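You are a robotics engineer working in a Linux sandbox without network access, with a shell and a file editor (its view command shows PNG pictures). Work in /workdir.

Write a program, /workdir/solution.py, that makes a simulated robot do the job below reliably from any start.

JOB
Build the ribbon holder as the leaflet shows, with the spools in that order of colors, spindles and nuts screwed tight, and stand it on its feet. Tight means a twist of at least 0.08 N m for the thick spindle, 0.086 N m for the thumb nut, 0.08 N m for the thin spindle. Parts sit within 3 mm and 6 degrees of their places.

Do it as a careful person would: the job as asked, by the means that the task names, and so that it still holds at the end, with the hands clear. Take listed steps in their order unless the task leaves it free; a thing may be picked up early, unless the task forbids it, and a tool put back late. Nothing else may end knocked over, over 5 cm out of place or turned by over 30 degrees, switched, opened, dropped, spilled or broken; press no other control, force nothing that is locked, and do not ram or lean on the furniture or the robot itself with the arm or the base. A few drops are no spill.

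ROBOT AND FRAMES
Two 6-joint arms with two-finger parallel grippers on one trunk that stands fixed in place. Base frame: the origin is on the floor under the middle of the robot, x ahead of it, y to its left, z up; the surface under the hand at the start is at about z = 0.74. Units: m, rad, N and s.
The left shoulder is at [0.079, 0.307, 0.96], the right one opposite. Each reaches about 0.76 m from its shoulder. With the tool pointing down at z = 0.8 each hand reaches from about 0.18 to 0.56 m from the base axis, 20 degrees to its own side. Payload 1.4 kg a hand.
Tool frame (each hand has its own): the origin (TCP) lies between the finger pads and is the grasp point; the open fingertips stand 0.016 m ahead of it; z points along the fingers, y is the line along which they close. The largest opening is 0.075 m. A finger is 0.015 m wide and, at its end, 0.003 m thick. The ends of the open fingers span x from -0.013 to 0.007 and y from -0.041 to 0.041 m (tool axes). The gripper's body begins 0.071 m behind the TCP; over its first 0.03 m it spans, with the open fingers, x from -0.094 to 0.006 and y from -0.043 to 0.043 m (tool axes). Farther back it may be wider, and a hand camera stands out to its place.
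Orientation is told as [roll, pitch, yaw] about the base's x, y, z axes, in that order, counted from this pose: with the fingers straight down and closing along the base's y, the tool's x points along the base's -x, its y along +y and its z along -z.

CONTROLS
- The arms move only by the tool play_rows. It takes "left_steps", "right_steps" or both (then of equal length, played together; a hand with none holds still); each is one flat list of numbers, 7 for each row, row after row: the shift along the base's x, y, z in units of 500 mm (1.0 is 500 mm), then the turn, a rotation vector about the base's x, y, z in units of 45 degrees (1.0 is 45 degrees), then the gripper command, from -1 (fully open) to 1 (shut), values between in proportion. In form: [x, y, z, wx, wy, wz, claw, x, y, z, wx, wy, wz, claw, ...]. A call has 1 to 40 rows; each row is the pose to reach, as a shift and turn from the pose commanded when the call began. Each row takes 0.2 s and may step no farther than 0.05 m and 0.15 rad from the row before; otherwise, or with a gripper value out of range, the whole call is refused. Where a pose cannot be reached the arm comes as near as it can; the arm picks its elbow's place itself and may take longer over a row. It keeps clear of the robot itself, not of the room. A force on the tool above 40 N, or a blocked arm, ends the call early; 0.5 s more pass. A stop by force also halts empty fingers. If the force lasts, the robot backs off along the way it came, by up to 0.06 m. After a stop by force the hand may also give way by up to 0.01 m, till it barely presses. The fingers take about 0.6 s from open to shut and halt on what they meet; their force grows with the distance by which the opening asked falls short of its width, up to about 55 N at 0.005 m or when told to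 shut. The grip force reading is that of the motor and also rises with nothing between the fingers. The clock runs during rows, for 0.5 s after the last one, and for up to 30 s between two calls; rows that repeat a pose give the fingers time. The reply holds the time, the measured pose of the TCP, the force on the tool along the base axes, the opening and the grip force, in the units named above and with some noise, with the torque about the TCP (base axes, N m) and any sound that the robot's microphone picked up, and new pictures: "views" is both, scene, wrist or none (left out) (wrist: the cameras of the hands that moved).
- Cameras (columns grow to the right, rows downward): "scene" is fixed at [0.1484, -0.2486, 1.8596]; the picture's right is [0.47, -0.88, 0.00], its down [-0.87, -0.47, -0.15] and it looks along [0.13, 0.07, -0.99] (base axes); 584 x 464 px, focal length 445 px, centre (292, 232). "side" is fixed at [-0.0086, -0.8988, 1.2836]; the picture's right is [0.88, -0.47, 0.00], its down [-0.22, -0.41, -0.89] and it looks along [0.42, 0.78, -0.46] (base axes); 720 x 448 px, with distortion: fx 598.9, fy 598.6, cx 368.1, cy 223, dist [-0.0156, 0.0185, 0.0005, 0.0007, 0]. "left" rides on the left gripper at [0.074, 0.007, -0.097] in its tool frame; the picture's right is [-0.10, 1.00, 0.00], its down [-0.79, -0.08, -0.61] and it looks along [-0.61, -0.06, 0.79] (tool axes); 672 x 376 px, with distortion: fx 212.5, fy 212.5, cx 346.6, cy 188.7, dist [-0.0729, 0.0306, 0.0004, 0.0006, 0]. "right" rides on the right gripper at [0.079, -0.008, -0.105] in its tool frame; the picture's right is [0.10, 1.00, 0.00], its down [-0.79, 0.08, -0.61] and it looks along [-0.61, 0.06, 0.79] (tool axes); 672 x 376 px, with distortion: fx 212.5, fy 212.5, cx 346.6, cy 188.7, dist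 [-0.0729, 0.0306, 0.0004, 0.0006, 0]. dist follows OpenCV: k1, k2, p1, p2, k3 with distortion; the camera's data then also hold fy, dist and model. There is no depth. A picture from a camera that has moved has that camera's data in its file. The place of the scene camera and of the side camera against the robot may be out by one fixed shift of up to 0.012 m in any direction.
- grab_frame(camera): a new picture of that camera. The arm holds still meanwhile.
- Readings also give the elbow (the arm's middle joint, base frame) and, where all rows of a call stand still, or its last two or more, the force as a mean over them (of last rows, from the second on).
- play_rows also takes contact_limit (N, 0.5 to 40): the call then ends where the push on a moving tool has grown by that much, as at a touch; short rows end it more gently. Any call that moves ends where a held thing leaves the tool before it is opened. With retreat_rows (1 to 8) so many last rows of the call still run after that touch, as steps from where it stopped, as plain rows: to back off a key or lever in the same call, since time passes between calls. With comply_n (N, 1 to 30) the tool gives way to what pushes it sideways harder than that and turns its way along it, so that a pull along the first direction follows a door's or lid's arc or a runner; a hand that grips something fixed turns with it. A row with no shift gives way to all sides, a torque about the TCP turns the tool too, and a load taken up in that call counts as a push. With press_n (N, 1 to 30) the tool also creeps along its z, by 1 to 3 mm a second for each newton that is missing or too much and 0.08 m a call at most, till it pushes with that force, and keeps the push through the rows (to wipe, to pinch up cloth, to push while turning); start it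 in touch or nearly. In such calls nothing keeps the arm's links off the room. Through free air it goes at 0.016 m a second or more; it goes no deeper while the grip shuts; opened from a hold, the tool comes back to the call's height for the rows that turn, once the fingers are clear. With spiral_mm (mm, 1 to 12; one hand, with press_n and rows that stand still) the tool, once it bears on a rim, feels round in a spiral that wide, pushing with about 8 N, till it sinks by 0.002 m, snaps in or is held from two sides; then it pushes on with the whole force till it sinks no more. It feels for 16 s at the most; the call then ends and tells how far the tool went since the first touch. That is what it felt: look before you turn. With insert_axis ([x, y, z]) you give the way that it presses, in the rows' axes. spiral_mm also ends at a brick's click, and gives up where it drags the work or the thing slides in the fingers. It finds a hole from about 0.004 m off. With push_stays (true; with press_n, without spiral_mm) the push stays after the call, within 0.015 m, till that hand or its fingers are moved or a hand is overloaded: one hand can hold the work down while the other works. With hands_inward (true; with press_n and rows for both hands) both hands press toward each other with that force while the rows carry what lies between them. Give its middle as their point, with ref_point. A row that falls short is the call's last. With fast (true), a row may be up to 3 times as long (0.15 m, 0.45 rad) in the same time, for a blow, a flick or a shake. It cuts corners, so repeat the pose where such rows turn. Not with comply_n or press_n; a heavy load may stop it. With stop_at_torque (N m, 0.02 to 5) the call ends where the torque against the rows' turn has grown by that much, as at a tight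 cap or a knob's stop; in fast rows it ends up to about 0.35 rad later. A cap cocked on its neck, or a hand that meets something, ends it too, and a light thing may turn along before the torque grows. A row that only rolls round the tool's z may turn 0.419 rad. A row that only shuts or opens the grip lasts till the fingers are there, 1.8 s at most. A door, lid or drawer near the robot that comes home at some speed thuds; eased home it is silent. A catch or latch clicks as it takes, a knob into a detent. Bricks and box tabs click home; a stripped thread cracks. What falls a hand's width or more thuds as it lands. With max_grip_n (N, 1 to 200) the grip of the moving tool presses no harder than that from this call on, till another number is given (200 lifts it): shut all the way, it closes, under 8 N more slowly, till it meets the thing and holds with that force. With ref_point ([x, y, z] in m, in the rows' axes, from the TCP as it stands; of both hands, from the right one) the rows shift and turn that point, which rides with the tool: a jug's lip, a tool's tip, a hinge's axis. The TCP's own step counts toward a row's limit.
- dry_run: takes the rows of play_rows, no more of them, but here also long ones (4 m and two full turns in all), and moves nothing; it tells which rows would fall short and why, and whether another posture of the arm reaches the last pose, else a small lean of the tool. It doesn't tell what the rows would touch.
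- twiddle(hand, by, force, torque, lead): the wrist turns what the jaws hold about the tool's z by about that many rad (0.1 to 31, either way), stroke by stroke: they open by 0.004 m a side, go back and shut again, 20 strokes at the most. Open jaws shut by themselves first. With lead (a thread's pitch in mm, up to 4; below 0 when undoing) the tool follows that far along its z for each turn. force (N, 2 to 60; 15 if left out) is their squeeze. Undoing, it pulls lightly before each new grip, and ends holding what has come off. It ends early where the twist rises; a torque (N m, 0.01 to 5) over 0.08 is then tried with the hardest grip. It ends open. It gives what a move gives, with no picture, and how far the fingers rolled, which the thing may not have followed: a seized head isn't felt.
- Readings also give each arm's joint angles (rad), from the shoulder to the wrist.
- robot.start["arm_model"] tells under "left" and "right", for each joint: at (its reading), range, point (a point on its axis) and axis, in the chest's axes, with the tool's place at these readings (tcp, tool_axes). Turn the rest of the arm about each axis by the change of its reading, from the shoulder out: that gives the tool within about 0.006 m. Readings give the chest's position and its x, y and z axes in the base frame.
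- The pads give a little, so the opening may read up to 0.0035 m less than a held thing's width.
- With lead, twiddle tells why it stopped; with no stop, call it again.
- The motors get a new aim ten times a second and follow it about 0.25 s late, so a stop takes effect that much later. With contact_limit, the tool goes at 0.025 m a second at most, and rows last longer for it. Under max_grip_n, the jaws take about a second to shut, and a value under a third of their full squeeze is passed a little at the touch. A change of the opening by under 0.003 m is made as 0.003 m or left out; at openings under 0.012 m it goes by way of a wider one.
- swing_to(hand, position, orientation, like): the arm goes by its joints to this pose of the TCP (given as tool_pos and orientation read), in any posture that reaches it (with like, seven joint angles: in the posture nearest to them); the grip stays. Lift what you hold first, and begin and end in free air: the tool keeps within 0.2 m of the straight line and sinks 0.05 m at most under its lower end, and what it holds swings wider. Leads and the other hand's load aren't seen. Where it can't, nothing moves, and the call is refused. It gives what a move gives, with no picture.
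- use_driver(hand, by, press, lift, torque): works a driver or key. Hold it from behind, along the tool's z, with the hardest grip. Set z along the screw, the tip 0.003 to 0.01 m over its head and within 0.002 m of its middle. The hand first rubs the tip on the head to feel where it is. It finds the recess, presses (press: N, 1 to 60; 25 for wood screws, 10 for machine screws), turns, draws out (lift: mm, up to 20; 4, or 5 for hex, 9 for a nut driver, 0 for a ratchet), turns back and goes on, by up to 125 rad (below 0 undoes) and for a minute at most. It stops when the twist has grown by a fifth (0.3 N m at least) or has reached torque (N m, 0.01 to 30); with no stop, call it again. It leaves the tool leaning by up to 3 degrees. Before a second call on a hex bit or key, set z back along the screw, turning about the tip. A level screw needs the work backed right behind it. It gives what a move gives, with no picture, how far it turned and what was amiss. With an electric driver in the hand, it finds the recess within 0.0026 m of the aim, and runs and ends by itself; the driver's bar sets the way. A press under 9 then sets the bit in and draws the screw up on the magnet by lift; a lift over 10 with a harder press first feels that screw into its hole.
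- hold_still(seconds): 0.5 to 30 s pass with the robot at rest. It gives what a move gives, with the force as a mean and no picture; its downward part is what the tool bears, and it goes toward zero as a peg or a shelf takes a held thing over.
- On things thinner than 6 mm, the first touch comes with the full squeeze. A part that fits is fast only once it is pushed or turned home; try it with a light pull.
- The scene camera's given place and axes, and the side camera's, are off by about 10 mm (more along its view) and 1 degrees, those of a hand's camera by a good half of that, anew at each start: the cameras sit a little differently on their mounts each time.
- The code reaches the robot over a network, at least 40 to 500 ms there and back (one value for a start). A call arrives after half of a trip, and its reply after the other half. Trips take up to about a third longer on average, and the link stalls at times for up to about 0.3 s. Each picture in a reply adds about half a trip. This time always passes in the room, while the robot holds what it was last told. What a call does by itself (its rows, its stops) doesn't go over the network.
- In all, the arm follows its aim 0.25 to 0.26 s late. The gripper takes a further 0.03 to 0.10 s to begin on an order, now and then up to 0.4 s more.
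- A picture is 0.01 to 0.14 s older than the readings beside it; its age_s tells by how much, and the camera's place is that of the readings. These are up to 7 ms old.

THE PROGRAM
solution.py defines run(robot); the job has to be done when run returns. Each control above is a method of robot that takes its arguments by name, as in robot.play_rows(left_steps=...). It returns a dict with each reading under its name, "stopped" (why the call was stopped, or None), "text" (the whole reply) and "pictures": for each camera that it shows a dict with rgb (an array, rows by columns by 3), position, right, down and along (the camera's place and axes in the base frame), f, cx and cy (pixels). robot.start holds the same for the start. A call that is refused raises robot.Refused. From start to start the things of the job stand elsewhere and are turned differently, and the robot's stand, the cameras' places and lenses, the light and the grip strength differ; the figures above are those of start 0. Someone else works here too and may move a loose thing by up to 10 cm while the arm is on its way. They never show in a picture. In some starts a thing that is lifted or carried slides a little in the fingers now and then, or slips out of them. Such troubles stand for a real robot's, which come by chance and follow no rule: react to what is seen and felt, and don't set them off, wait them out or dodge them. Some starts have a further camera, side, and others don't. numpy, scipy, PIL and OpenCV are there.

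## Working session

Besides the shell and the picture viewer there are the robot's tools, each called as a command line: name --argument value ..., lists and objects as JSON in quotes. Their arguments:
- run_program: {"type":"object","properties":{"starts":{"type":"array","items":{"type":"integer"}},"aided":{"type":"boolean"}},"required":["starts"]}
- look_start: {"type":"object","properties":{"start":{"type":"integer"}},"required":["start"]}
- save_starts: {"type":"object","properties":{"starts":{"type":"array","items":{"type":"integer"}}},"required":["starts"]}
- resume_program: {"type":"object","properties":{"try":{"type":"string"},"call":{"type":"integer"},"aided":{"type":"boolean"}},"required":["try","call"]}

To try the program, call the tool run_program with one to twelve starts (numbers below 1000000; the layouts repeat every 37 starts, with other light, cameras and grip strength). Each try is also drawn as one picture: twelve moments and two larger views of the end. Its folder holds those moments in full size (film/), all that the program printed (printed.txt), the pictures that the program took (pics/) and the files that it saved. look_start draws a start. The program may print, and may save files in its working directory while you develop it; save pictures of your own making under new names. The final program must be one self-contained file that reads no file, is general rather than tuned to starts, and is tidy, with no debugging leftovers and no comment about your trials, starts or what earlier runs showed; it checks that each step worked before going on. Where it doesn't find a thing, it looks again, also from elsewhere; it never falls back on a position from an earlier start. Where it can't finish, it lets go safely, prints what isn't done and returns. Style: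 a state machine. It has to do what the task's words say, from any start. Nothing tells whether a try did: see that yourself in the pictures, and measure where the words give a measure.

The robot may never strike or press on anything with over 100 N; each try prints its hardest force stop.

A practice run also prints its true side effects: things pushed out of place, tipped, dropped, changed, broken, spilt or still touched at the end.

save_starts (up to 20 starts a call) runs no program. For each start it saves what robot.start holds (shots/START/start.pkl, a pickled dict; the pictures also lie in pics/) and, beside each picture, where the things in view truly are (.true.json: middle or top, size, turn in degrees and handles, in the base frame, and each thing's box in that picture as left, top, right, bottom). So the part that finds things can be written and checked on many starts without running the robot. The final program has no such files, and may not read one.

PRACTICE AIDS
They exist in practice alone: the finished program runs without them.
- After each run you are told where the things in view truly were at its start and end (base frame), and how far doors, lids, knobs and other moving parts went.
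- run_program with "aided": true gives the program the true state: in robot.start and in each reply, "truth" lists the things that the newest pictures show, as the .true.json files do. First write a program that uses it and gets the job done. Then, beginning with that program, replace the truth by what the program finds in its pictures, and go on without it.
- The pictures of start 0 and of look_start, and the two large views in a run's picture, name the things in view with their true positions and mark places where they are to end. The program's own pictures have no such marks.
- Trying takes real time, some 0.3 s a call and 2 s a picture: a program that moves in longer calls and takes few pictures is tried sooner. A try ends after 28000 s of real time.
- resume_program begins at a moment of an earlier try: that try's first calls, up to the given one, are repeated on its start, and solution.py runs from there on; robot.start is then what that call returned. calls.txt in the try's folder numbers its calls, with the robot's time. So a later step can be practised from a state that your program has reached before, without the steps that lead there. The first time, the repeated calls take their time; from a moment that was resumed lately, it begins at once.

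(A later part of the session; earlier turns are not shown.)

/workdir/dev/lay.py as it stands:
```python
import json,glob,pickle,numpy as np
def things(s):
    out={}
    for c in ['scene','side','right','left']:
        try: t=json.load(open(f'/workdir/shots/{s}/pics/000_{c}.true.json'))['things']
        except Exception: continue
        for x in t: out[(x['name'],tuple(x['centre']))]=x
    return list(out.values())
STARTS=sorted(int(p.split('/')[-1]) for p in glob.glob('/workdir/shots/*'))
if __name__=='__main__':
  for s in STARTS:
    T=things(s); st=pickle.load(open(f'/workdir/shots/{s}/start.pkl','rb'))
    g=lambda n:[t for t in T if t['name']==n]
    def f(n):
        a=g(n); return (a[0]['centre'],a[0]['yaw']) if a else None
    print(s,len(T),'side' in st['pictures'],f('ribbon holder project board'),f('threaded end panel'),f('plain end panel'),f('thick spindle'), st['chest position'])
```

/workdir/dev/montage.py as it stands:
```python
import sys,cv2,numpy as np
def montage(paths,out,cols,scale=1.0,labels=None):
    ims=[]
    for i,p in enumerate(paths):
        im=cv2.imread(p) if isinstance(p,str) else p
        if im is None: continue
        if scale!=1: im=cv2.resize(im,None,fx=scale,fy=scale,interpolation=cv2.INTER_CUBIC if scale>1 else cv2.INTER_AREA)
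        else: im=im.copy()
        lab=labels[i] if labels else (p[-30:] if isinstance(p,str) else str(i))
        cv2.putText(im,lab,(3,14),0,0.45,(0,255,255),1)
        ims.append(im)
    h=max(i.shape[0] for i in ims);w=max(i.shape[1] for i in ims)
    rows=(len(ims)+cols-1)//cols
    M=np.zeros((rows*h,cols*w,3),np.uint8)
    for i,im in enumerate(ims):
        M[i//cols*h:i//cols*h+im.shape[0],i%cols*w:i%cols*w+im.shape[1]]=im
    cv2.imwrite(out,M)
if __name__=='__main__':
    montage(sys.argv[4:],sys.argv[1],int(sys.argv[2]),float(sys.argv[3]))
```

View /tmp/m.png

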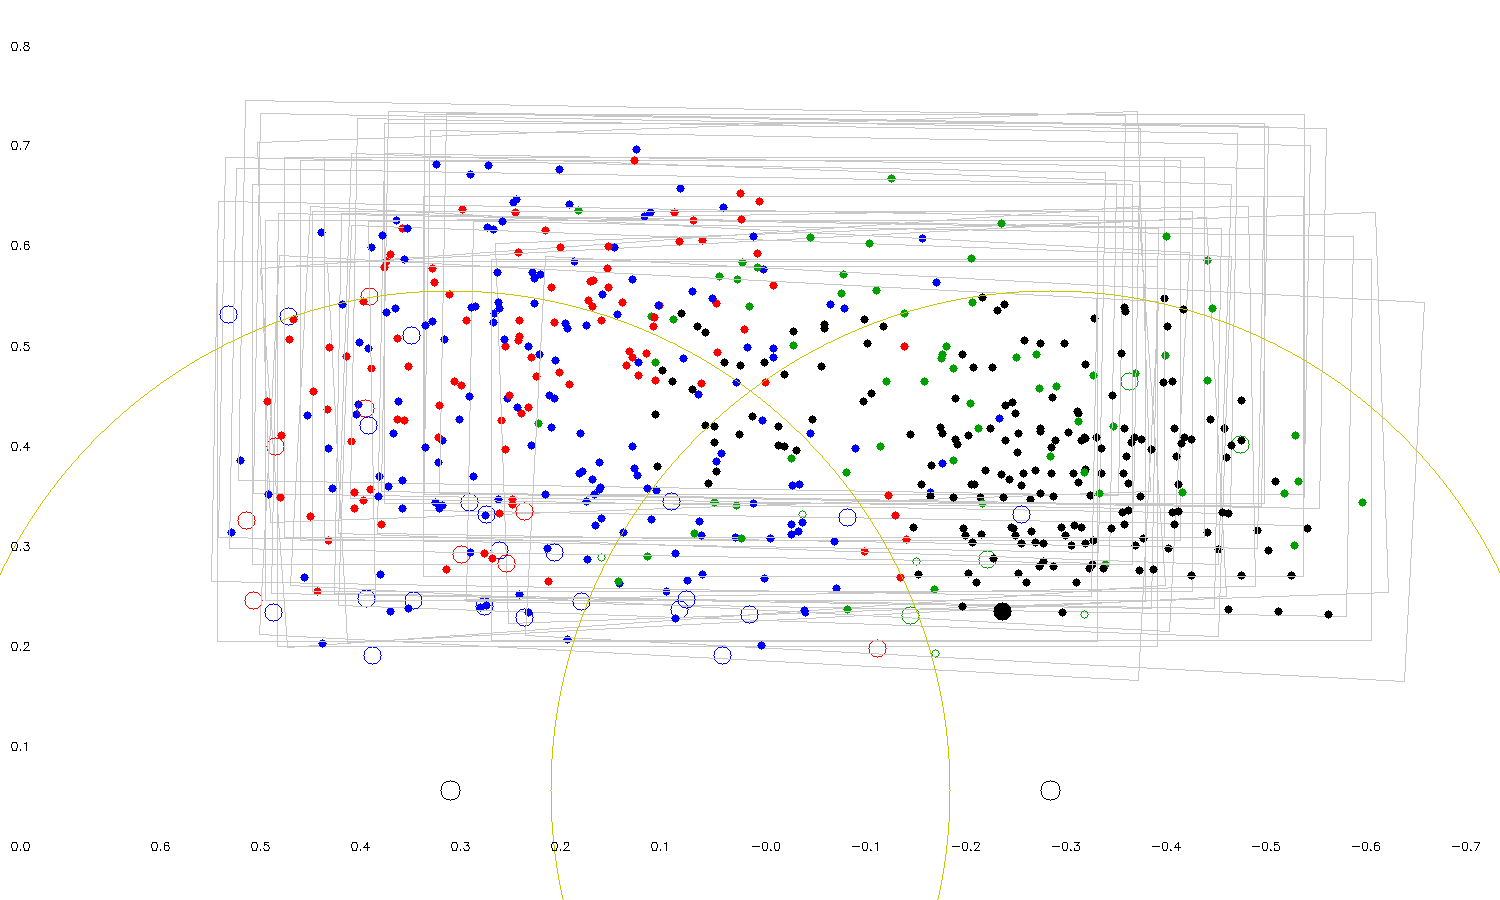

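```bash
cd /workdir; cat > dev/cam.py <<'E'
import numpy as np,cv2,pickle
def proj(p,X):
    X=np.atleast_2d(X)-p['position']
    z=X@p['along'];x=X@p['right']/z;y=X@p['down']/z
    if 'dist' in p:
        k1,k2,p1,p2,k3=p['dist'];r2=x*x+y*y;k=1+k1*r2+k2*r2**2+k3*r2**3
        x,y=x*k+2*p1*x*y+p2*(r2+2*x*x),y*k+p1*(r2+2*y*y)+2*p2*x*y
    return np.c_[p['cx']+p['f']*x,p['cy']+p.get('fy',p['f'])*y]
def rectify(p,o,u,v,w,h,res):
    a,b=np.meshgrid(np.arange(w)*res,np.arange(h)*res)
    X=np.array(o)+a[...,None]*np.array(u)+b[...,None]*np.array(v)
    q=proj(p,X.reshape(-1,3)).reshape(h,w,2).astype(np.float32)
    return cv2.remap(np.ascontiguousarray(p['rgb'][...,::-1]),q[...,0],q[...,1],cv2.INTER_CUBIC)
def start(s): return pickle.load(open(f'/workdir/shots/{s}/start.pkl','rb'))
E
python3 - <<'E'
import sys; sys.path.insert(0,'dev')
from lay import *;from cam import *;from montage import montage
ims=[];L=[]
for s in STARTS:
    t=[t for t in things(s) if t['name']=='threaded end panel'][0]
    a=np.radians(t['yaw']+90);ex=np.array([np.cos(a),np.sin(a),0]);ey=np.array([-np.sin(a),np.cos(a),0])
    c=np.array(t['centre']);c[2]=0.74
    tilt=np.radians(50)
    up=ex*np.cos(tilt)+np.array([0,0,np.sin(tilt)])
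    o=c+ex*0.235+ey*0.1+up*0.37
    ims.append(rectify(start(s)['pictures']['scene'],o,-ey,-up,300,200,0.002));L.append(str(s))
montage(ims,'/tmp/m.png',6,1,L)
E
```

```text
(no output)
```

View /tmp/m.png

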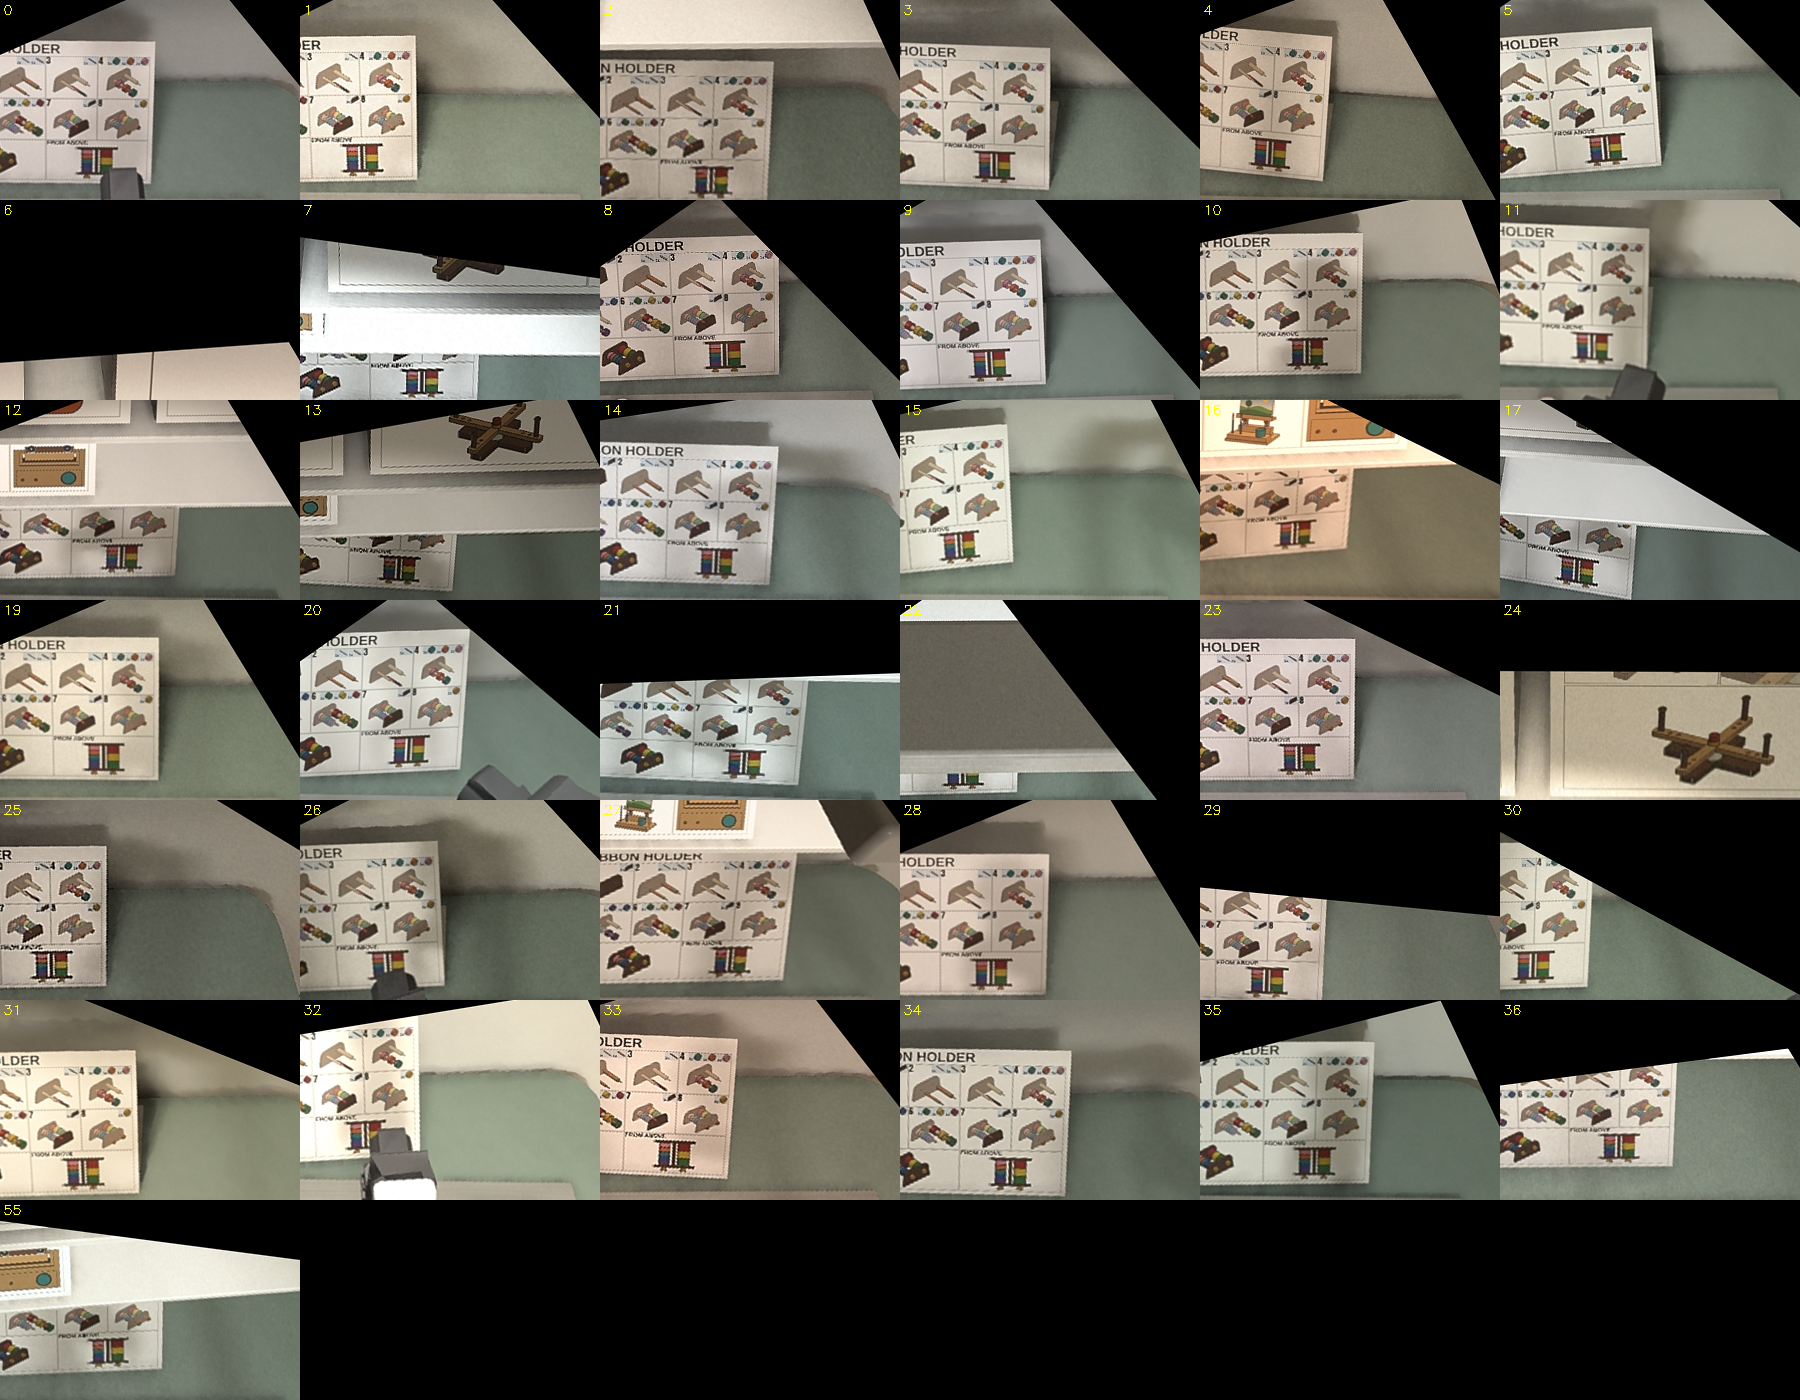

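```bash
cd /workdir; cat > dev/base0.py <<'E'
import numpy as np, cv2, pickle, time, os, sys
from scipy.spatial.transform import Rotation as Rot
R0=np.diag([-1.,1,-1])
def rv(v): return Rot.from_rotvec(v).as_matrix()
def lg(R): return Rot.from_matrix(R).as_rotvec()
def ori(r,p,y): return Rot.from_euler('xyz',[r,p,y]).as_matrix()@R0
LOG=[]
class B:
    def __init__(s,robot):
        s.r=robot; s.last=robot.start; s.grip={'left':-1,'right':-1}
        s.cmd={h:s.pose(h) for h in s.grip}
        LOG.append(('start',{},robot.start))
    def pose(s,h): return np.array(s.last[h+'_tool_pos']),ori(*s.last[h+'_orientation'])
    def call(s,name,**k):
        t=time.time(); r=getattr(s.r,name)(**k)
        LOG.append((name,k,r))
        if 'left_tool_pos' in r: s.last=r
        s.dt=time.time()-t
        return r
    def rows(s,h,dp,dr,n=None,hold=0,speed=1.0):
        n=n or max(1,int(np.ceil(max(np.linalg.norm(dp)/0.04,np.linalg.norm(dr)/0.14)/speed)))
        out=[]
        for i in list(range(1,n+1))+[n]*hold:
            out+=list(np.array(dp)*i/n/0.5)+list(np.array(dr)*i/n/(np.pi/4))+[s.grip[h]]
        return [float(x) for x in out]
    def rel(s,h,dp,dr=(0,0,0),n=None,hold=0,speed=1.0,**k):
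        r=s.call('play_rows',**{h+'_steps':s.rows(h,dp,dr,n,hold,speed)},**k)
        s.cmd[h]=(s.cmd[h][0]+dp,rv(dr)@s.cmd[h][1])
        return r
    def go(s,h,p,R,**k):
        return s.rel(h,np.array(p)-s.cmd[h][0],lg(R@s.cmd[h][1].T),**k)
    def err(s,h):
        p,R=s.pose(h)
        return np.round((p-s.cmd[h][0])*1000,1),np.round(np.degrees(lg(R@s.cmd[h][1].T)),2)
def save(): pickle.dump(LOG,open('log.pkl','wb'))
np.set_printoptions(suppress=True,linewidth=200)
E
cat > dev/e1.py <<'E'
def run(robot):
    print(os.getcwd(), sys.version)
    b=B(robot)
    print([k for k in robot.start]); print(robot.start.get('truth'))
    try:
        h='right'
        r=b.go(h,[0.40,-0.2,0.97],ori(0,0,0.3),views='wrist'); print(r['text'],b.dt,b.err(h)); print([k for k in r])
        r=b.go(h,[0.56,-0.1,0.96],ori(0,-0.3,0.0),views='wrist'); print(b.dt,b.err(h),r['time_s'])
        r=b.go(h,[0.60,-0.1,0.93],ori(0,-0.35,0.0),views='both'); print(b.dt,b.err(h),r['time_s'])
        r=b.go(h,[0.58,-0.15,0.88],ori(0,-0.35,0.0),views='wrist'); print(b.dt,b.err(h),r['time_s'])
        r=b.call('grab_frame',camera='side');print(r['text'],b.dt,[k for k in r])
        r=b.go(h,[0.44,-0.16,0.84],ori(0,0,0.0),views='wrist'); print(b.dt,b.err(h),r['time_s'])
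        r=b.go(h,[0.46,-0.16,0.80],ori(0,0.3,0.0),views='wrist'); print(b.dt,b.err(h),r['time_s'])
        r=b.go(h,[0.40,-0.2,0.95],ori(0,0,0.0)); print(b.dt,b.err(h),r['time_s'])
        for d in [(0.001,0,0)]*8+[(-0.001,0,0)]*8+[(0,0.001,0)]*8+[(0,-0.001,0)]*8+[(0,0,0.001)]*10+[(0,0,-0.001)]*10:
            r=b.rel(h,np.array(d)); print(d,round(b.dt,2),r['right_tool_pos'],b.err(h),r['right_wrist_force'],r['time_s'])
        r=b.go(h,[0.42,-0.45,0.93],ori(0,0,0.0),views='wrist'); print(b.dt,b.err(h),r['time_s'])
        r=b.go(h,[0.33,-0.46,0.93],ori(0,0,0.0),views='wrist'); print(b.dt,b.err(h),r['time_s'])
        r=b.call('grab_frame',camera='side')
        r=b.call('dry_run',right_steps=[1,0,0,0,0,0,-1]);print(r)
    finally: save()
E
cat dev/base0.py dev/e1.py > solution.py
```

```text
(no output)
```

run_program --starts '[0]' --aided true

```text
start 0: the program ran to its end; ended at 62 s after 64 calls; force stops 0; side effects: none; picture: runs/003_start0/film.png
truly, at the start (base frame, m): threaded end panel middle [0.416, -0.16, 0.755], turned -91.0 degrees; broad ribbon spool middle [0.468, -0.015, 0.765], turned -87.0 degrees; broad ribbon spool middle [0.299, -0.114, 0.765], turned -2.0 degrees; broad ribbon spool middle [0.43, 0.249, 0.765], turned 138.0 degrees; narrow ribbon spool middle [0.546, -0.08, 0.759], turned 7.0 degrees; narrow ribbon spool middle [0.244, 0.266, 0.758], turned 164.0 degrees; narrow ribbon spool middle [0.492, 0.067, 0.759], turned 159.0 degrees; narrow ribbon spool middle [0.556, 0.148, 0.759], turned 87.0 degrees; narrow ribbon spool middle [0.404, 0.118, 0.759], turned -105.0 degrees; cross rail middle [0.3, -0.518, 0.815], turned -91.0 degrees; plain end panel middle [0.431, -0.46, 0.794], turned -91.0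 degrees; thick spindle middle [0.302, -0.418, 0.822], turned -91.0 degrees; thumb nut middle [0.548, -0.222, 0.757], turned 29.0 degrees; thin spindle middle [0.301, -0.468, 0.822], turned -91.0 degrees; thumb nut middle [0.495, -0.415, 0.757], turned 100.0 degrees; ribbon holder project board middle [0.431, -0.16, 0.752], turned -91.0 degrees
truly, at the end (base frame, m): threaded end panel middle [0.416, -0.16, 0.755], turned -91.0 degrees; broad ribbon spool middle [0.468, -0.015, 0.765], turned -87.0 degrees; broad ribbon spool middle [0.299, -0.114, 0.765], turned -2.0 degrees; broad ribbon spool middle [0.43, 0.249, 0.765], turned 138.0 degrees; narrow ribbon spool middle [0.546, -0.08, 0.759], turned 7.0 degrees; narrow ribbon spool middle [0.244, 0.266, 0.758], turned 164.0 degrees; narrow ribbon spool middle [0.492, 0.067, 0.759], turned 159.0 degrees; narrow ribbon spool middle [0.556, 0.148, 0.759], turned 87.0 degrees; narrow ribbon spool middle [0.404, 0.118, 0.759], turned -105.0 degrees; cross rail middle [0.3, -0.518, 0.815], turned -91.0 degrees; plain end panel middle [0.431, -0.46, 0.794], turned -91.0 degrees; thick spindle middle [0.302, -0.418, 0.822], turned -91.0 degrees; thumb nut middle [0.548, -0.222, 0.757], turned 29.0 degrees; thin spindle middle [0.301, -0.468, 0.822], turned -91.0 degrees; thumb nut middle [0.495, -0.415, 0.757], turned 100.0 degrees; ribbon holder project board middle [0.431, -0.16, 0.752], turned -91.0 degrees
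 at the shoulder); short by 0.361 m and 0.0 rad; no clear posture reaches the last pose from here)', 'truth': [{'name': 'threaded end panel', 'centre': [0.416, -0.16, 0.755], 'size': [0.176, 0.09, 0.012], 'yaw': -91.0, 'tilt': 0, 'foot_top_z': [0.749, 0.761]}, {'name': 'broad ribbon spool', 'centre': [0.468, -0.015, 0.765], 'size': [0.056, 0.056, 0.033], 'yaw': -87.0, 'tilt': 0, 'foot_top_z': [0.749, 0.782]}, {'name': 'broad ribbon spool', 'centre': [0.299, -0.114, 0.765], 'size': [0.056, 0.056, 0.033], 'yaw': -2.0, 'tilt': 0, 'foot_top_z': [0.749, 0.782]}, {'name': 'broad ribbon spool', 'centre': [0.43, 0.249, 0.765], 'size': [0.056, 0.056, 0.033], 'yaw': 138.0, 'tilt': 0, 'foot_top_z': [0.749, 0.782]}, {'name': 'narrow ribbon spool', 'centre': [0.546, -0.08, 0.759], 'size': [0.05, 0.05, 0.02], 'yaw': 7.0, 'tilt': 0, 'foot_top_z': [0.749, 0.769]}, {'name': 'narrow ribbon spool', 'centre': [0.244, 0.266, 0.758], 'size': [0.05, 0.05, 0.02], 'yaw': 164.0, 'tilt': 22, 'foot_top_z': [0.738, 0.779]}, {'name': 'narrow ribbon spool', 'centre': [0.492, 0.067, 0.759], 'size': [0.05, 0.05, 0.02], 'yaw': 159.0, 'tilt': 0, 'foot_top_z': [0.749, 0.769]}, {'name': 'narrow ribbon spool', 'centre': [0.556, 0.148, 0.759], 'size': [0.05, 0.05, 0.02], 'yaw': 87.0, 'tilt': 0, 'foot_top_z': [0.749, 0.769]}, {'name': 'narrow ribbon spool', 'centre': [0.404, 0.118, 0.759], 'size': [0.05, 0.05, 0.02], 'yaw': -105.0, 'tilt': 0, 'foot_top_z': [0.749, 0.769]}, {'name': 'cross rail', 'centre': [0.3, -0.518, 0.815], 'size': [0.014, 0.014, 0.125], 'yaw': -91.0, 'tilt': 0, 'foot_top_z': [0.752, 0.877]}, {'name': 'plain end panel', 'centre': [0.431, -0.46, 0.794], 'size': [0.176, 0.09, 0.012], 'yaw': -91.0, 'tilt': 90, 'foot_top_z': [0.749, 0.839]}, {'name': 'thick spindle', 'centre': [0.302, -0.418, 0.822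], 'size': [0.022, 0.022, 0.138], 'yaw': -91.0, 'tilt': 0, 'foot_top_z': [0.752, 0.891]}, {'name': 'thumb nut', 'centre': [0.548, -0.222, 0.757], 'size': [0.028, 0.028, 0.016], 'yaw': 29.0, 'tilt': 0, 'foot_top_z': [0.749, 0.765]}, {'name': 'thin spindle', 'centre': [0.301, -0.468, 0.822], 'size': [0.014, 0.014, 0.138], 'yaw': -91.0, 'tilt': 0, 'foot_top_z': [0.752, 0.891]}, {'name': 'thumb nut', 'centre': [0.495, -0.415, 0.757], 'size': [0.028, 0.028, 0.016], 'yaw': 100.0, 'tilt': 0, 'foot_top_z': [0.749, 0.765]}, {'name': 'ribbon holder project board', 'centre': [0.431, -0.16, 0.752], 'size': [0.88, 0.38, 0.025], 'yaw': -91.0, 'tilt': 0, 'foot_top_z': [0.74, 0.765]}], 'pictures': {}}
```

```bash
cd /workdir; ls runs runs/003_start0 runs/003_start0/*/ | head -80; cut -c1-260 runs/003_start0/printed.txt; head -5 runs/003_start0/calls.txt | cut -c1-300
```

```text
runs:
003_start0

runs/003_start0:
calls.txt
film
film.png
log.pkl
pics
printed.txt
solution.py

runs/003_start0/film/:
00_0s.png
01_4s.png
02_11s.png
03_16s.png
04_22s.png
05_27s.png
06_38s.png
07_43s.png
08_49s.png
09_54s.png
10_60s.png
11_62s.png

runs/003_start0/pics/:
000_left.json
000_left.png
000_right.json
000_right.png
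000_scene.json
000_scene.png
000_side.json
000_side.png
001_right.json
001_right.png
002_right.json
002_right.png
003_right.json
003_right.png
003_scene.json
003_scene.png
004_right.json
004_right.png
005_side.json
005_side.png
006_right.json
006_right.png
007_right.json
007_right.png
070_right.json
070_right.png
072_right.json
072_right.png
073_side.json
073_side.png
/workdir/runs/003_start0 3.13.15 (main, Aug  5 2026, 12:25:43) [GCC 15.3.0]
['stopped', 'text', 'time_s', 'left_tool_pos', 'left_orientation', 'left_wrist_force', 'left_moment', 'left_gripper_width', 'left_grasp_force', 'left_joint angles', 'left_elbow', 'right_tool_pos', 'right_orientation', 'right_wrist_force', 'right_moment', 'righ
[{'name': 'threaded end panel', 'centre': [0.416, -0.16, 0.755], 'size': [0.176, 0.09, 0.012], 'yaw': -91.0, 'tilt': 0, 'foot_top_z': [0.749, 0.761]}, {'name': 'broad ribbon spool', 'centre': [0.468, -0.015, 0.765], 'size': [0.056, 0.056, 0.033], 'yaw': -87.0,
time_s: 1.3
left_tool_pos: [0.2975, 0.4006, 0.9851]
left_orientation: [0.002, 0.019, 0.011]
left_wrist_force: [0.6, 0.2, -0.1]
left_moment: [-0.02, 0.01, 0.03]
left_gripper_width: 0.0751
left_grasp_force: 0.1
left_joint angles: [-0.34, 0.117, 0.0, 1.686, 1.356, 1.58, -0.33]
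left_elbow: [0.108, 0.3169, 1.2221]
right_tool_pos: [0.4038, -0.1952, 0.9724]
right_orientation: [0.012, -0.03, 0.29]
right_wrist_force: [-4.4, -1.0, -1.7]
right_moment: [-0.02, -0.03, -0.05]
right_gripper_width: 0.0751
right_grasp_force: 0.1
right_joint angles: [0.29, 0.494, 0.0, 1.232, 1.386, 1.559, 0.0]
right_elbow: [0.1992, -0.2591, 1.1919]
right joints allow a turn about the tool's z of: [2.094, -2.094]
chest position: [-0.0, 0.0001, 0.9598]
chest axes: [[1.0, 0.0, 0.0], [0.0, 1.0, -0.0001], [0.0, 0.0001, 1.0]] 1.2040457725524902 (array([3.8, 4.8, 2.4]), array([ 1.16, -1.44, -0.56]))
['stopped', 'text', 'time_s', 'left_tool_pos', 'left_orientation', 'left_wrist_force', 'left_moment', 'left_gripper_width', 'left_grasp_force', 'left_joint angles', 'left_elbow', 'right_tool_pos', 'right_orientation', 'right_wrist_force', 'right_moment', 'righ
1.1325585842132568 (array([-55.3, -37. ,   3. ]), array([-0.08,  5.63,  7.4 ])) 2.9
1.201460838317871 (array([-64.8, -31.9,  10.6]), array([0.18, 5.18, 7.14])) 4.3
0.9480392932891846 (array([-79.7, -43. ,   3.7]), array([-1.84, 10.29,  5.95])) 5.6
taken 0.6741502285003662 ['stopped', 'text', 'taken', 'truth', 'pictures']
1.5746662616729736 (array([-73.2, -45.2,   0.9]), array([0.13, 8.16, 6.93])) 7.5
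1.2601311206817627 (array([-66.1, -37.4,   4.9]), array([2.44, 4.29, 6.33])) 8.9
0.7418103218078613 (array([-67.9, -37.1,   8.4]), array([1.9 , 5.74, 6.7 ])) 10.7
(0.001, 0, 0) 0.52 [0.3307, -0.2375, 0.9582] (array([-70.3, -37.5,   8.2]), array([1.76, 6.13, 6.7 ])) [-0.4, 0.4, 0.2] 11.7
(0.001, 0, 0) 0.39 [0.3306, -0.2376, 0.9582] (array([-71.4, -37.6,   8.2]), array([1.75, 6.19, 6.7 ])) [-0.8, 0.9, -1.3] 12.5
(0.001, 0, 0) 0.33 [0.3307, -0.2376, 0.9581] (array([-72.3, -37.6,   8.1]), array([1.75, 6.19, 6.7 ])) [-2.1, 0.2, -0.7] 13.4
(0.001, 0, 0) 0.32 [0.3307, -0.2376, 0.9581] (array([-73.3, -37.6,   8.1]), array([1.75, 6.19, 6.7 ])) [-2.7, 0.0, -0.8] 14.3
(0.001, 0, 0) 0.33 [0.3306, -0.2378, 0.9581] (array([-74.4, -37.8,   8.1]), array([1.74, 6.31, 6.75])) [-4.1, -0.1, -0.6] 15.2
(0.001, 0, 0) 0.34 [0.3312, -0.2377, 0.958] (array([-74.8, -37.7,   8. ]), array([1.74, 6.42, 6.75])) [-4.6, -0.7, -1.9] 16.1
(0.001, 0, 0) 0.55 [0.3322, -0.238, 0.9574] (array([-74.8, -38. ,   7.4]), array([1.74, 6.42, 6.75])) [-3.3, 0.0, -1.8] 17.1
(0.001, 0, 0) 0.34 [0.3323, -0.238, 0.9575] (array([-75.7, -38. ,   7.5]), array([1.74, 6.42, 6.75])) [-4.6, -0.7, -1.2] 18.0
(-0.001, 0, 0) 0.33 [0.3324, -0.2381, 0.9575] (array([-74.6, -38.1,   7.5]), array([1.74, 6.42, 6.75])) [-3.7, -0.2, -0.8] 18.9
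(-0.001, 0, 0) 0.33 [0.3325, -0.2381, 0.9576] (array([-73.5, -38.1,   7.6]), array([1.74, 6.42, 6.75])) [-2.9, 0.0, -1.3] 19.8
(-0.001, 0, 0) 0.36 [0.3325, -0.2381, 0.9576] (array([-72.5, -38.1,   7.6]), array([1.74, 6.42, 6.75])) [-1.6, 0.0, -0.9] 20.7
(-0.001, 0, 0) 0.34 [0.3325, -0.238, 0.9577] (array([-71.5, -38. ,   7.7]), array([1.74, 6.42, 6.75])) [-1.1, 0.8, 1.0] 21.6
(-0.001, 0, 0) 0.58 [0.3325, -0.238, 0.9577] (array([-70.5, -38. ,   7.7]), array([1.74, 6.42, 6.75])) [-0.2, -0.2, 0.5] 22.4
(-0.001, 0, 0) 0.35 [0.3324, -0.2378, 0.9578] (array([-69.6, -37.8,   7.8]), array([1.73, 6.42, 6.87])) [0.4, 0.6, -0.7] 23.4
(-0.001, 0, 0) 0.34 [0.3324, -0.2381, 0.9577] (array([-68.6, -38.1,   7.7]), array([1.74, 6.42, 6.75])) [2.1, 0.5, 0.9] 24.2
(-0.001, 0, 0) 0.41 [0.3315, -0.2381, 0.9569] (array([-68.5, -38.1,   6.9]), array([1.72, 6.71, 6.75])) [3.0, 0.5, 1.0] 25.1
(0, 0.001, 0) 0.35 [0.331, -0.2379, 0.9566] (array([-69. , -38.9,   6.6]), array([1.71, 6.71, 6.86])) [2.4, -0.1, 1.6] 26.1
(0, 0.001, 0) 0.41 [0.3305, -0.2372, 0.9566] (array([-69.5, -39.2,   6.6]), array([1.7 , 6.83, 6.97])) [2.6, -0.2, 0.2] 27.0
(0, 0.001, 0) 0.56 [0.3306, -0.2367, 0.9567] (array([-69.4, -39.7,   6.7]), array([1.69, 6.83, 7.09])) [2.7, 0.6, 0.5] 27.9
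(0, 0.001, 0) 0.42 [0.3306, -0.2366, 0.9566] (array([-69.4, -40.6,   6.6]), array([1.69, 6.83, 7.09])) [1.0, -0.5, 0.4] 28.8
(0, 0.001, 0) 0.43 [0.3305, -0.2365, 0.9567] (array([-69.5, -41.5,   6.7]), array([1.64, 6.82, 6.98])) [0.2, 0.0, 1.1] 29.6
(0, 0.001, 0) 0.39 [0.3301, -0.2353, 0.9566] (array([-69.9, -41.3,   6.6]), array([1.64, 6.82, 7.09])) [0.7, -0.8, -0.5] 30.6
(0, 0.001, 0) 0.44 [0.3298, -0.2341, 0.9566] (array([-70.2, -41.1,   6.6]), array([1.58, 6.82, 7.04])) [0.7, -0.8, 0.0] 31.5
(0, 0.001, 0) 0.43 [0.3298, -0.2339, 0.9566] (array([-70.2, -41.9,   6.6]), array([1.58, 6.82, 7.04])) [-0.3, 0.1, -0.3] 32.4
(0, -0.001, 0) 0.61 [0.3298, -0.2339, 0.9566] (array([-70.2, -40.9,   6.6]), array([1.58, 6.82, 7.04])) [0.2, 0.2, -0.7] 33.3
(0, -0.001, 0) 0.39 [0.3298, -0.2342, 0.9566] (array([-70.2, -40.2,   6.6]), array([1.58, 6.82, 6.98])) [0.5, -0.8, -1.0] 34.2
(0, -0.001, 0) 0.34 [0.3299, -0.2345, 0.9566] (array([-70.1, -39.5,   6.6]), array([1.58, 6.82, 6.98])) [1.0, 0.4, -0.1] 35.1
(0, -0.001, 0) 0.34 [0.3297, -0.2348, 0.9567] (array([-70.3, -38.8,   6.7]), array([1.59, 6.82, 6.86])) [2.5, -0.2, -0.6] 36.0
(0, -0.001, 0) 0.36 [0.3298, -0.2356, 0.9568] (array([-70.2, -38.6,   6.8]), array([1.6 , 6.81, 6.75])) [2.4, 1.0, 0.0] 36.9
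(0, -0.001, 0) 0.35 [0.3291, -0.2359, 0.9561] (array([-70.9, -37.9,   6.1]), array([1.58, 7.04, 6.75])) [2.6, 0.6, 1.2] 37.8
(0, -0.001, 0) 0.63 [0.3291, -0.2361, 0.9561] (array([-70.9, -37.1,   6.1]), array([1.58, 7.04, 6.75])) [1.9, 1.0, 1.3] 38.7
(0, -0.001, 0) 0.45 [0.3291, -0.2369, 0.9561] (array([-70.9, -36.9,   6.1]), array([1.58, 7.05, 6.86])) [2.6, 0.5, 1.0] 39.6
(0, 0, 0.001) 0.35 [0.3291, -0.2369, 0.9561] (array([-70.9, -36.9,   5.1]), array([1.58, 7.05, 6.86])) [1.7, 1.6, 0.8] 40.5
(0, 0, 0.001) 0.33 [0.329, -0.237, 0.9561] (array([-71. , -37. ,   4.1]), array([1.58, 7.05, 6.86])) [1.8, 0.8, 1.2] 41.4
(0, 0, 0.001) 0.37 [0.3288, -0.2371, 0.9562] (array([-71.2, -37.1,   3.2]), array([1.57, 7.1 , 6.86])) [0.5, 1.4, 0.0] 42.4
(0, 0, 0.001) 0.39 [0.3281, -0.238, 0.9563] (array([-71.9, -38. ,   2.3]), array([1.56, 7.33, 6.8 ])) [0.1, 0.5, -0.7] 43.3
(0, 0, 0.001) 0.5 [0.3272, -0.2386, 0.9569] (array([-72.8, -38.6,   1.9]), array([1.54, 7.62, 6.85])) [-0.9, 0.8, -1.2] 44.2
(0, 0, 0.001) 0.35 [0.3268, -0.2387, 0.9574] (array([-73.2, -38.7,   1.4]), array([1.54, 7.73, 6.85])) [-2.5, 0.4, -1.9] 45.0
(0, 0, 0.001) 0.35 [0.326, -0.2388, 0.9582] (array([-74. , -38.8,   1.2]), array([1.41, 7.9 , 6.85])) [-1.7, -0.2, -1.8] 45.9
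(0, 0, 0.001) 0.36 [0.326, -0.2385, 0.959] (array([-74. , -38.5,   1. ]), array([1.42, 7.78, 6.85])) [0.2, 0.6, -1.4] 46.8
(0, 0, 0.001) 0.34 [0.3256, -0.2388, 0.9594] (array([-74.4, -38.8,   0.4]), array([1.41, 8.01, 6.79])) [-2.2, 0.5, -1.9] 47.7
(0, 0, 0.001) 0.34 [0.3259, -0.2385, 0.96] (array([-74.1, -38.5,   0. ]), array([1.41, 7.9 , 6.85])) [-0.8, 0.3, -1.3] 48.6
(0, 0, -0.001) 0.52 [0.3259, -0.2386, 0.9601] (array([-74.1, -38.6,   1.1]), array([1.42, 7.9 , 6.74])) [-0.7, -0.6, -1.3] 49.5
(0, 0, -0.001) 0.35 [0.326, -0.2387, 0.9601] (array([-74. , -38.7,   2.1]), array([1.42, 7.9 , 6.74])) [0.1, 0.3, -1.2] 50.4
(0, 0, -0.001) 0.43 [0.3261, -0.2388, 0.9601] (array([-73.9, -38.8,   3.1]), array([1.43, 7.78, 6.74])) [-0.2, 0.6, -1.4] 51.4
(0, 0, -0.001) 0.37 [0.3262, -0.2388, 0.9601] (array([-73.8, -38.8,   4.1]), array([1.43, 7.78, 6.74])) [-0.7, 0.0, -0.5] 52.2
(0, 0, -0.001) 0.37 [0.3263, -0.2388, 0.9601] (array([-73.7, -38.8,   5.1]), array([1.43, 7.78, 6.74])) [-0.9, 0.7, -0.4] 53.1
(0, 0, -0.001) 0.35 [0.3266, -0.239, 0.9601] (array([-73.4, -39. ,   6.1]), array([1.43, 7.78, 6.74])) [0.2, 0.0, -0.2] 54.0
(0, 0, -0.001) 0.51 [0.3276, -0.2388, 0.9597] (array([-72.4, -38.8,   6.7]), array([1.56, 7.5 , 6.74])) [1.1, 1.0, 0.7] 55.0
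(0, 0, -0.001) 0.32 [0.3277, -0.2388, 0.9596] (array([-72.3, -38.8,   7.6]), array([1.56, 7.45, 6.79])) [1.3, 0.4, -0.1] 55.9
(0, 0, -0.001) 0.33 [0.329, -0.2385, 0.9592] (array([-71. , -38.5,   8.2]), array([1.58, 7.1 , 6.74])) [2.5, 0.7, 1.3] 56.7
(0, 0, -0.001) 0.33 [0.3289, -0.2384, 0.9576] (array([-71.1, -38.4,   7.6]), array([1.58, 7.1 , 6.74])) [1.9, 1.0, 1.1] 57.6
1.3247485160827637 (array([-69.9, -42.8,   8.2]), array([0.93, 5.55, 5.55])) 59.7
1.0172007083892822 (array([-70.4, -41.9,   8.7]), array([2.4 , 7.53, 6.  ])) 61.1
{'stopped': None, 'text': 'right hand would fall short: row 1 (row 1: joint 4 at its end (1 is at the shoulder); short by 0.361 m and 0.0 rad; no clear posture reaches the last pose from here)', 'right hand would fall short': 'row 1 (row 1: joint 4 at its end 
1 1.3 s play_rows
2 2.9 s play_rows
3 4.3 s play_rows
4 5.6 s play_rows
5 5.9 s grab_frame
```

```bash
cd /workdir/runs/003_start0/pics; python3 ../../../dev/montage.py /tmp/m.png 2 1.45 003_right.png 004_right.png 006_right.png 007_right.png 070_right.png 072_right.png 005_side.png 073_side.png; sed -n '5p;$p' ../printed.txt | cut -c1-100;  python3 -c "
import pickle
L=pickle.load(open('../log.pkl','rb'))
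print(L[2][2]['text'][:3000]); print(L[2][2]['stopped'])"
```

```text
left_tool_pos: [0.2975, 0.4006, 0.9851]
{'stopped': None, 'text': 'right hand would fall short: row 1 (row 1: joint 4 at its end (1 is at th
time_s: 2.9
left_tool_pos: [0.2975, 0.4006, 0.9851]
left_orientation: [0.002, 0.019, 0.011]
left_wrist_force: [0.0, -0.2, -0.5]
left_moment: [-0.04, 0.0, 0.01]
left_gripper_width: 0.0751
left_grasp_force: 0.0
left_joint angles: [-0.34, 0.117, 0.0, 1.686, 1.356, 1.58, -0.33]
left_elbow: [0.108, 0.3169, 1.2221]
right_tool_pos: [0.5047, -0.137, 0.963]
right_orientation: [0.005, -0.202, 0.128]
right_wrist_force: [-4.3, -1.7, -2.5]
right_moment: [0.1, -0.13, 0.04]
right_gripper_width: 0.0751
right_grasp_force: 0.1
right_joint angles: [0.346, 0.939, 0.0, 0.503, 1.503, 1.609, 0.213]
right_elbow: [0.2789, -0.221, 1.1161]
right hand out of reach, approached as far as the arm can: row 4 (row 4: joint 4 at its end (1 is at the shoulder); short by 0.037 m and 0.087 rad)
right joints allow a turn about the tool's z of: [1.745, -2.269]
chest position: [-0.0, -0.0, 0.9598]
chest axes: [[1.0, 0.0, 0.0], [0.0, 1.0, 0.0], [0.0, 0.0, 1.0]]
None
```

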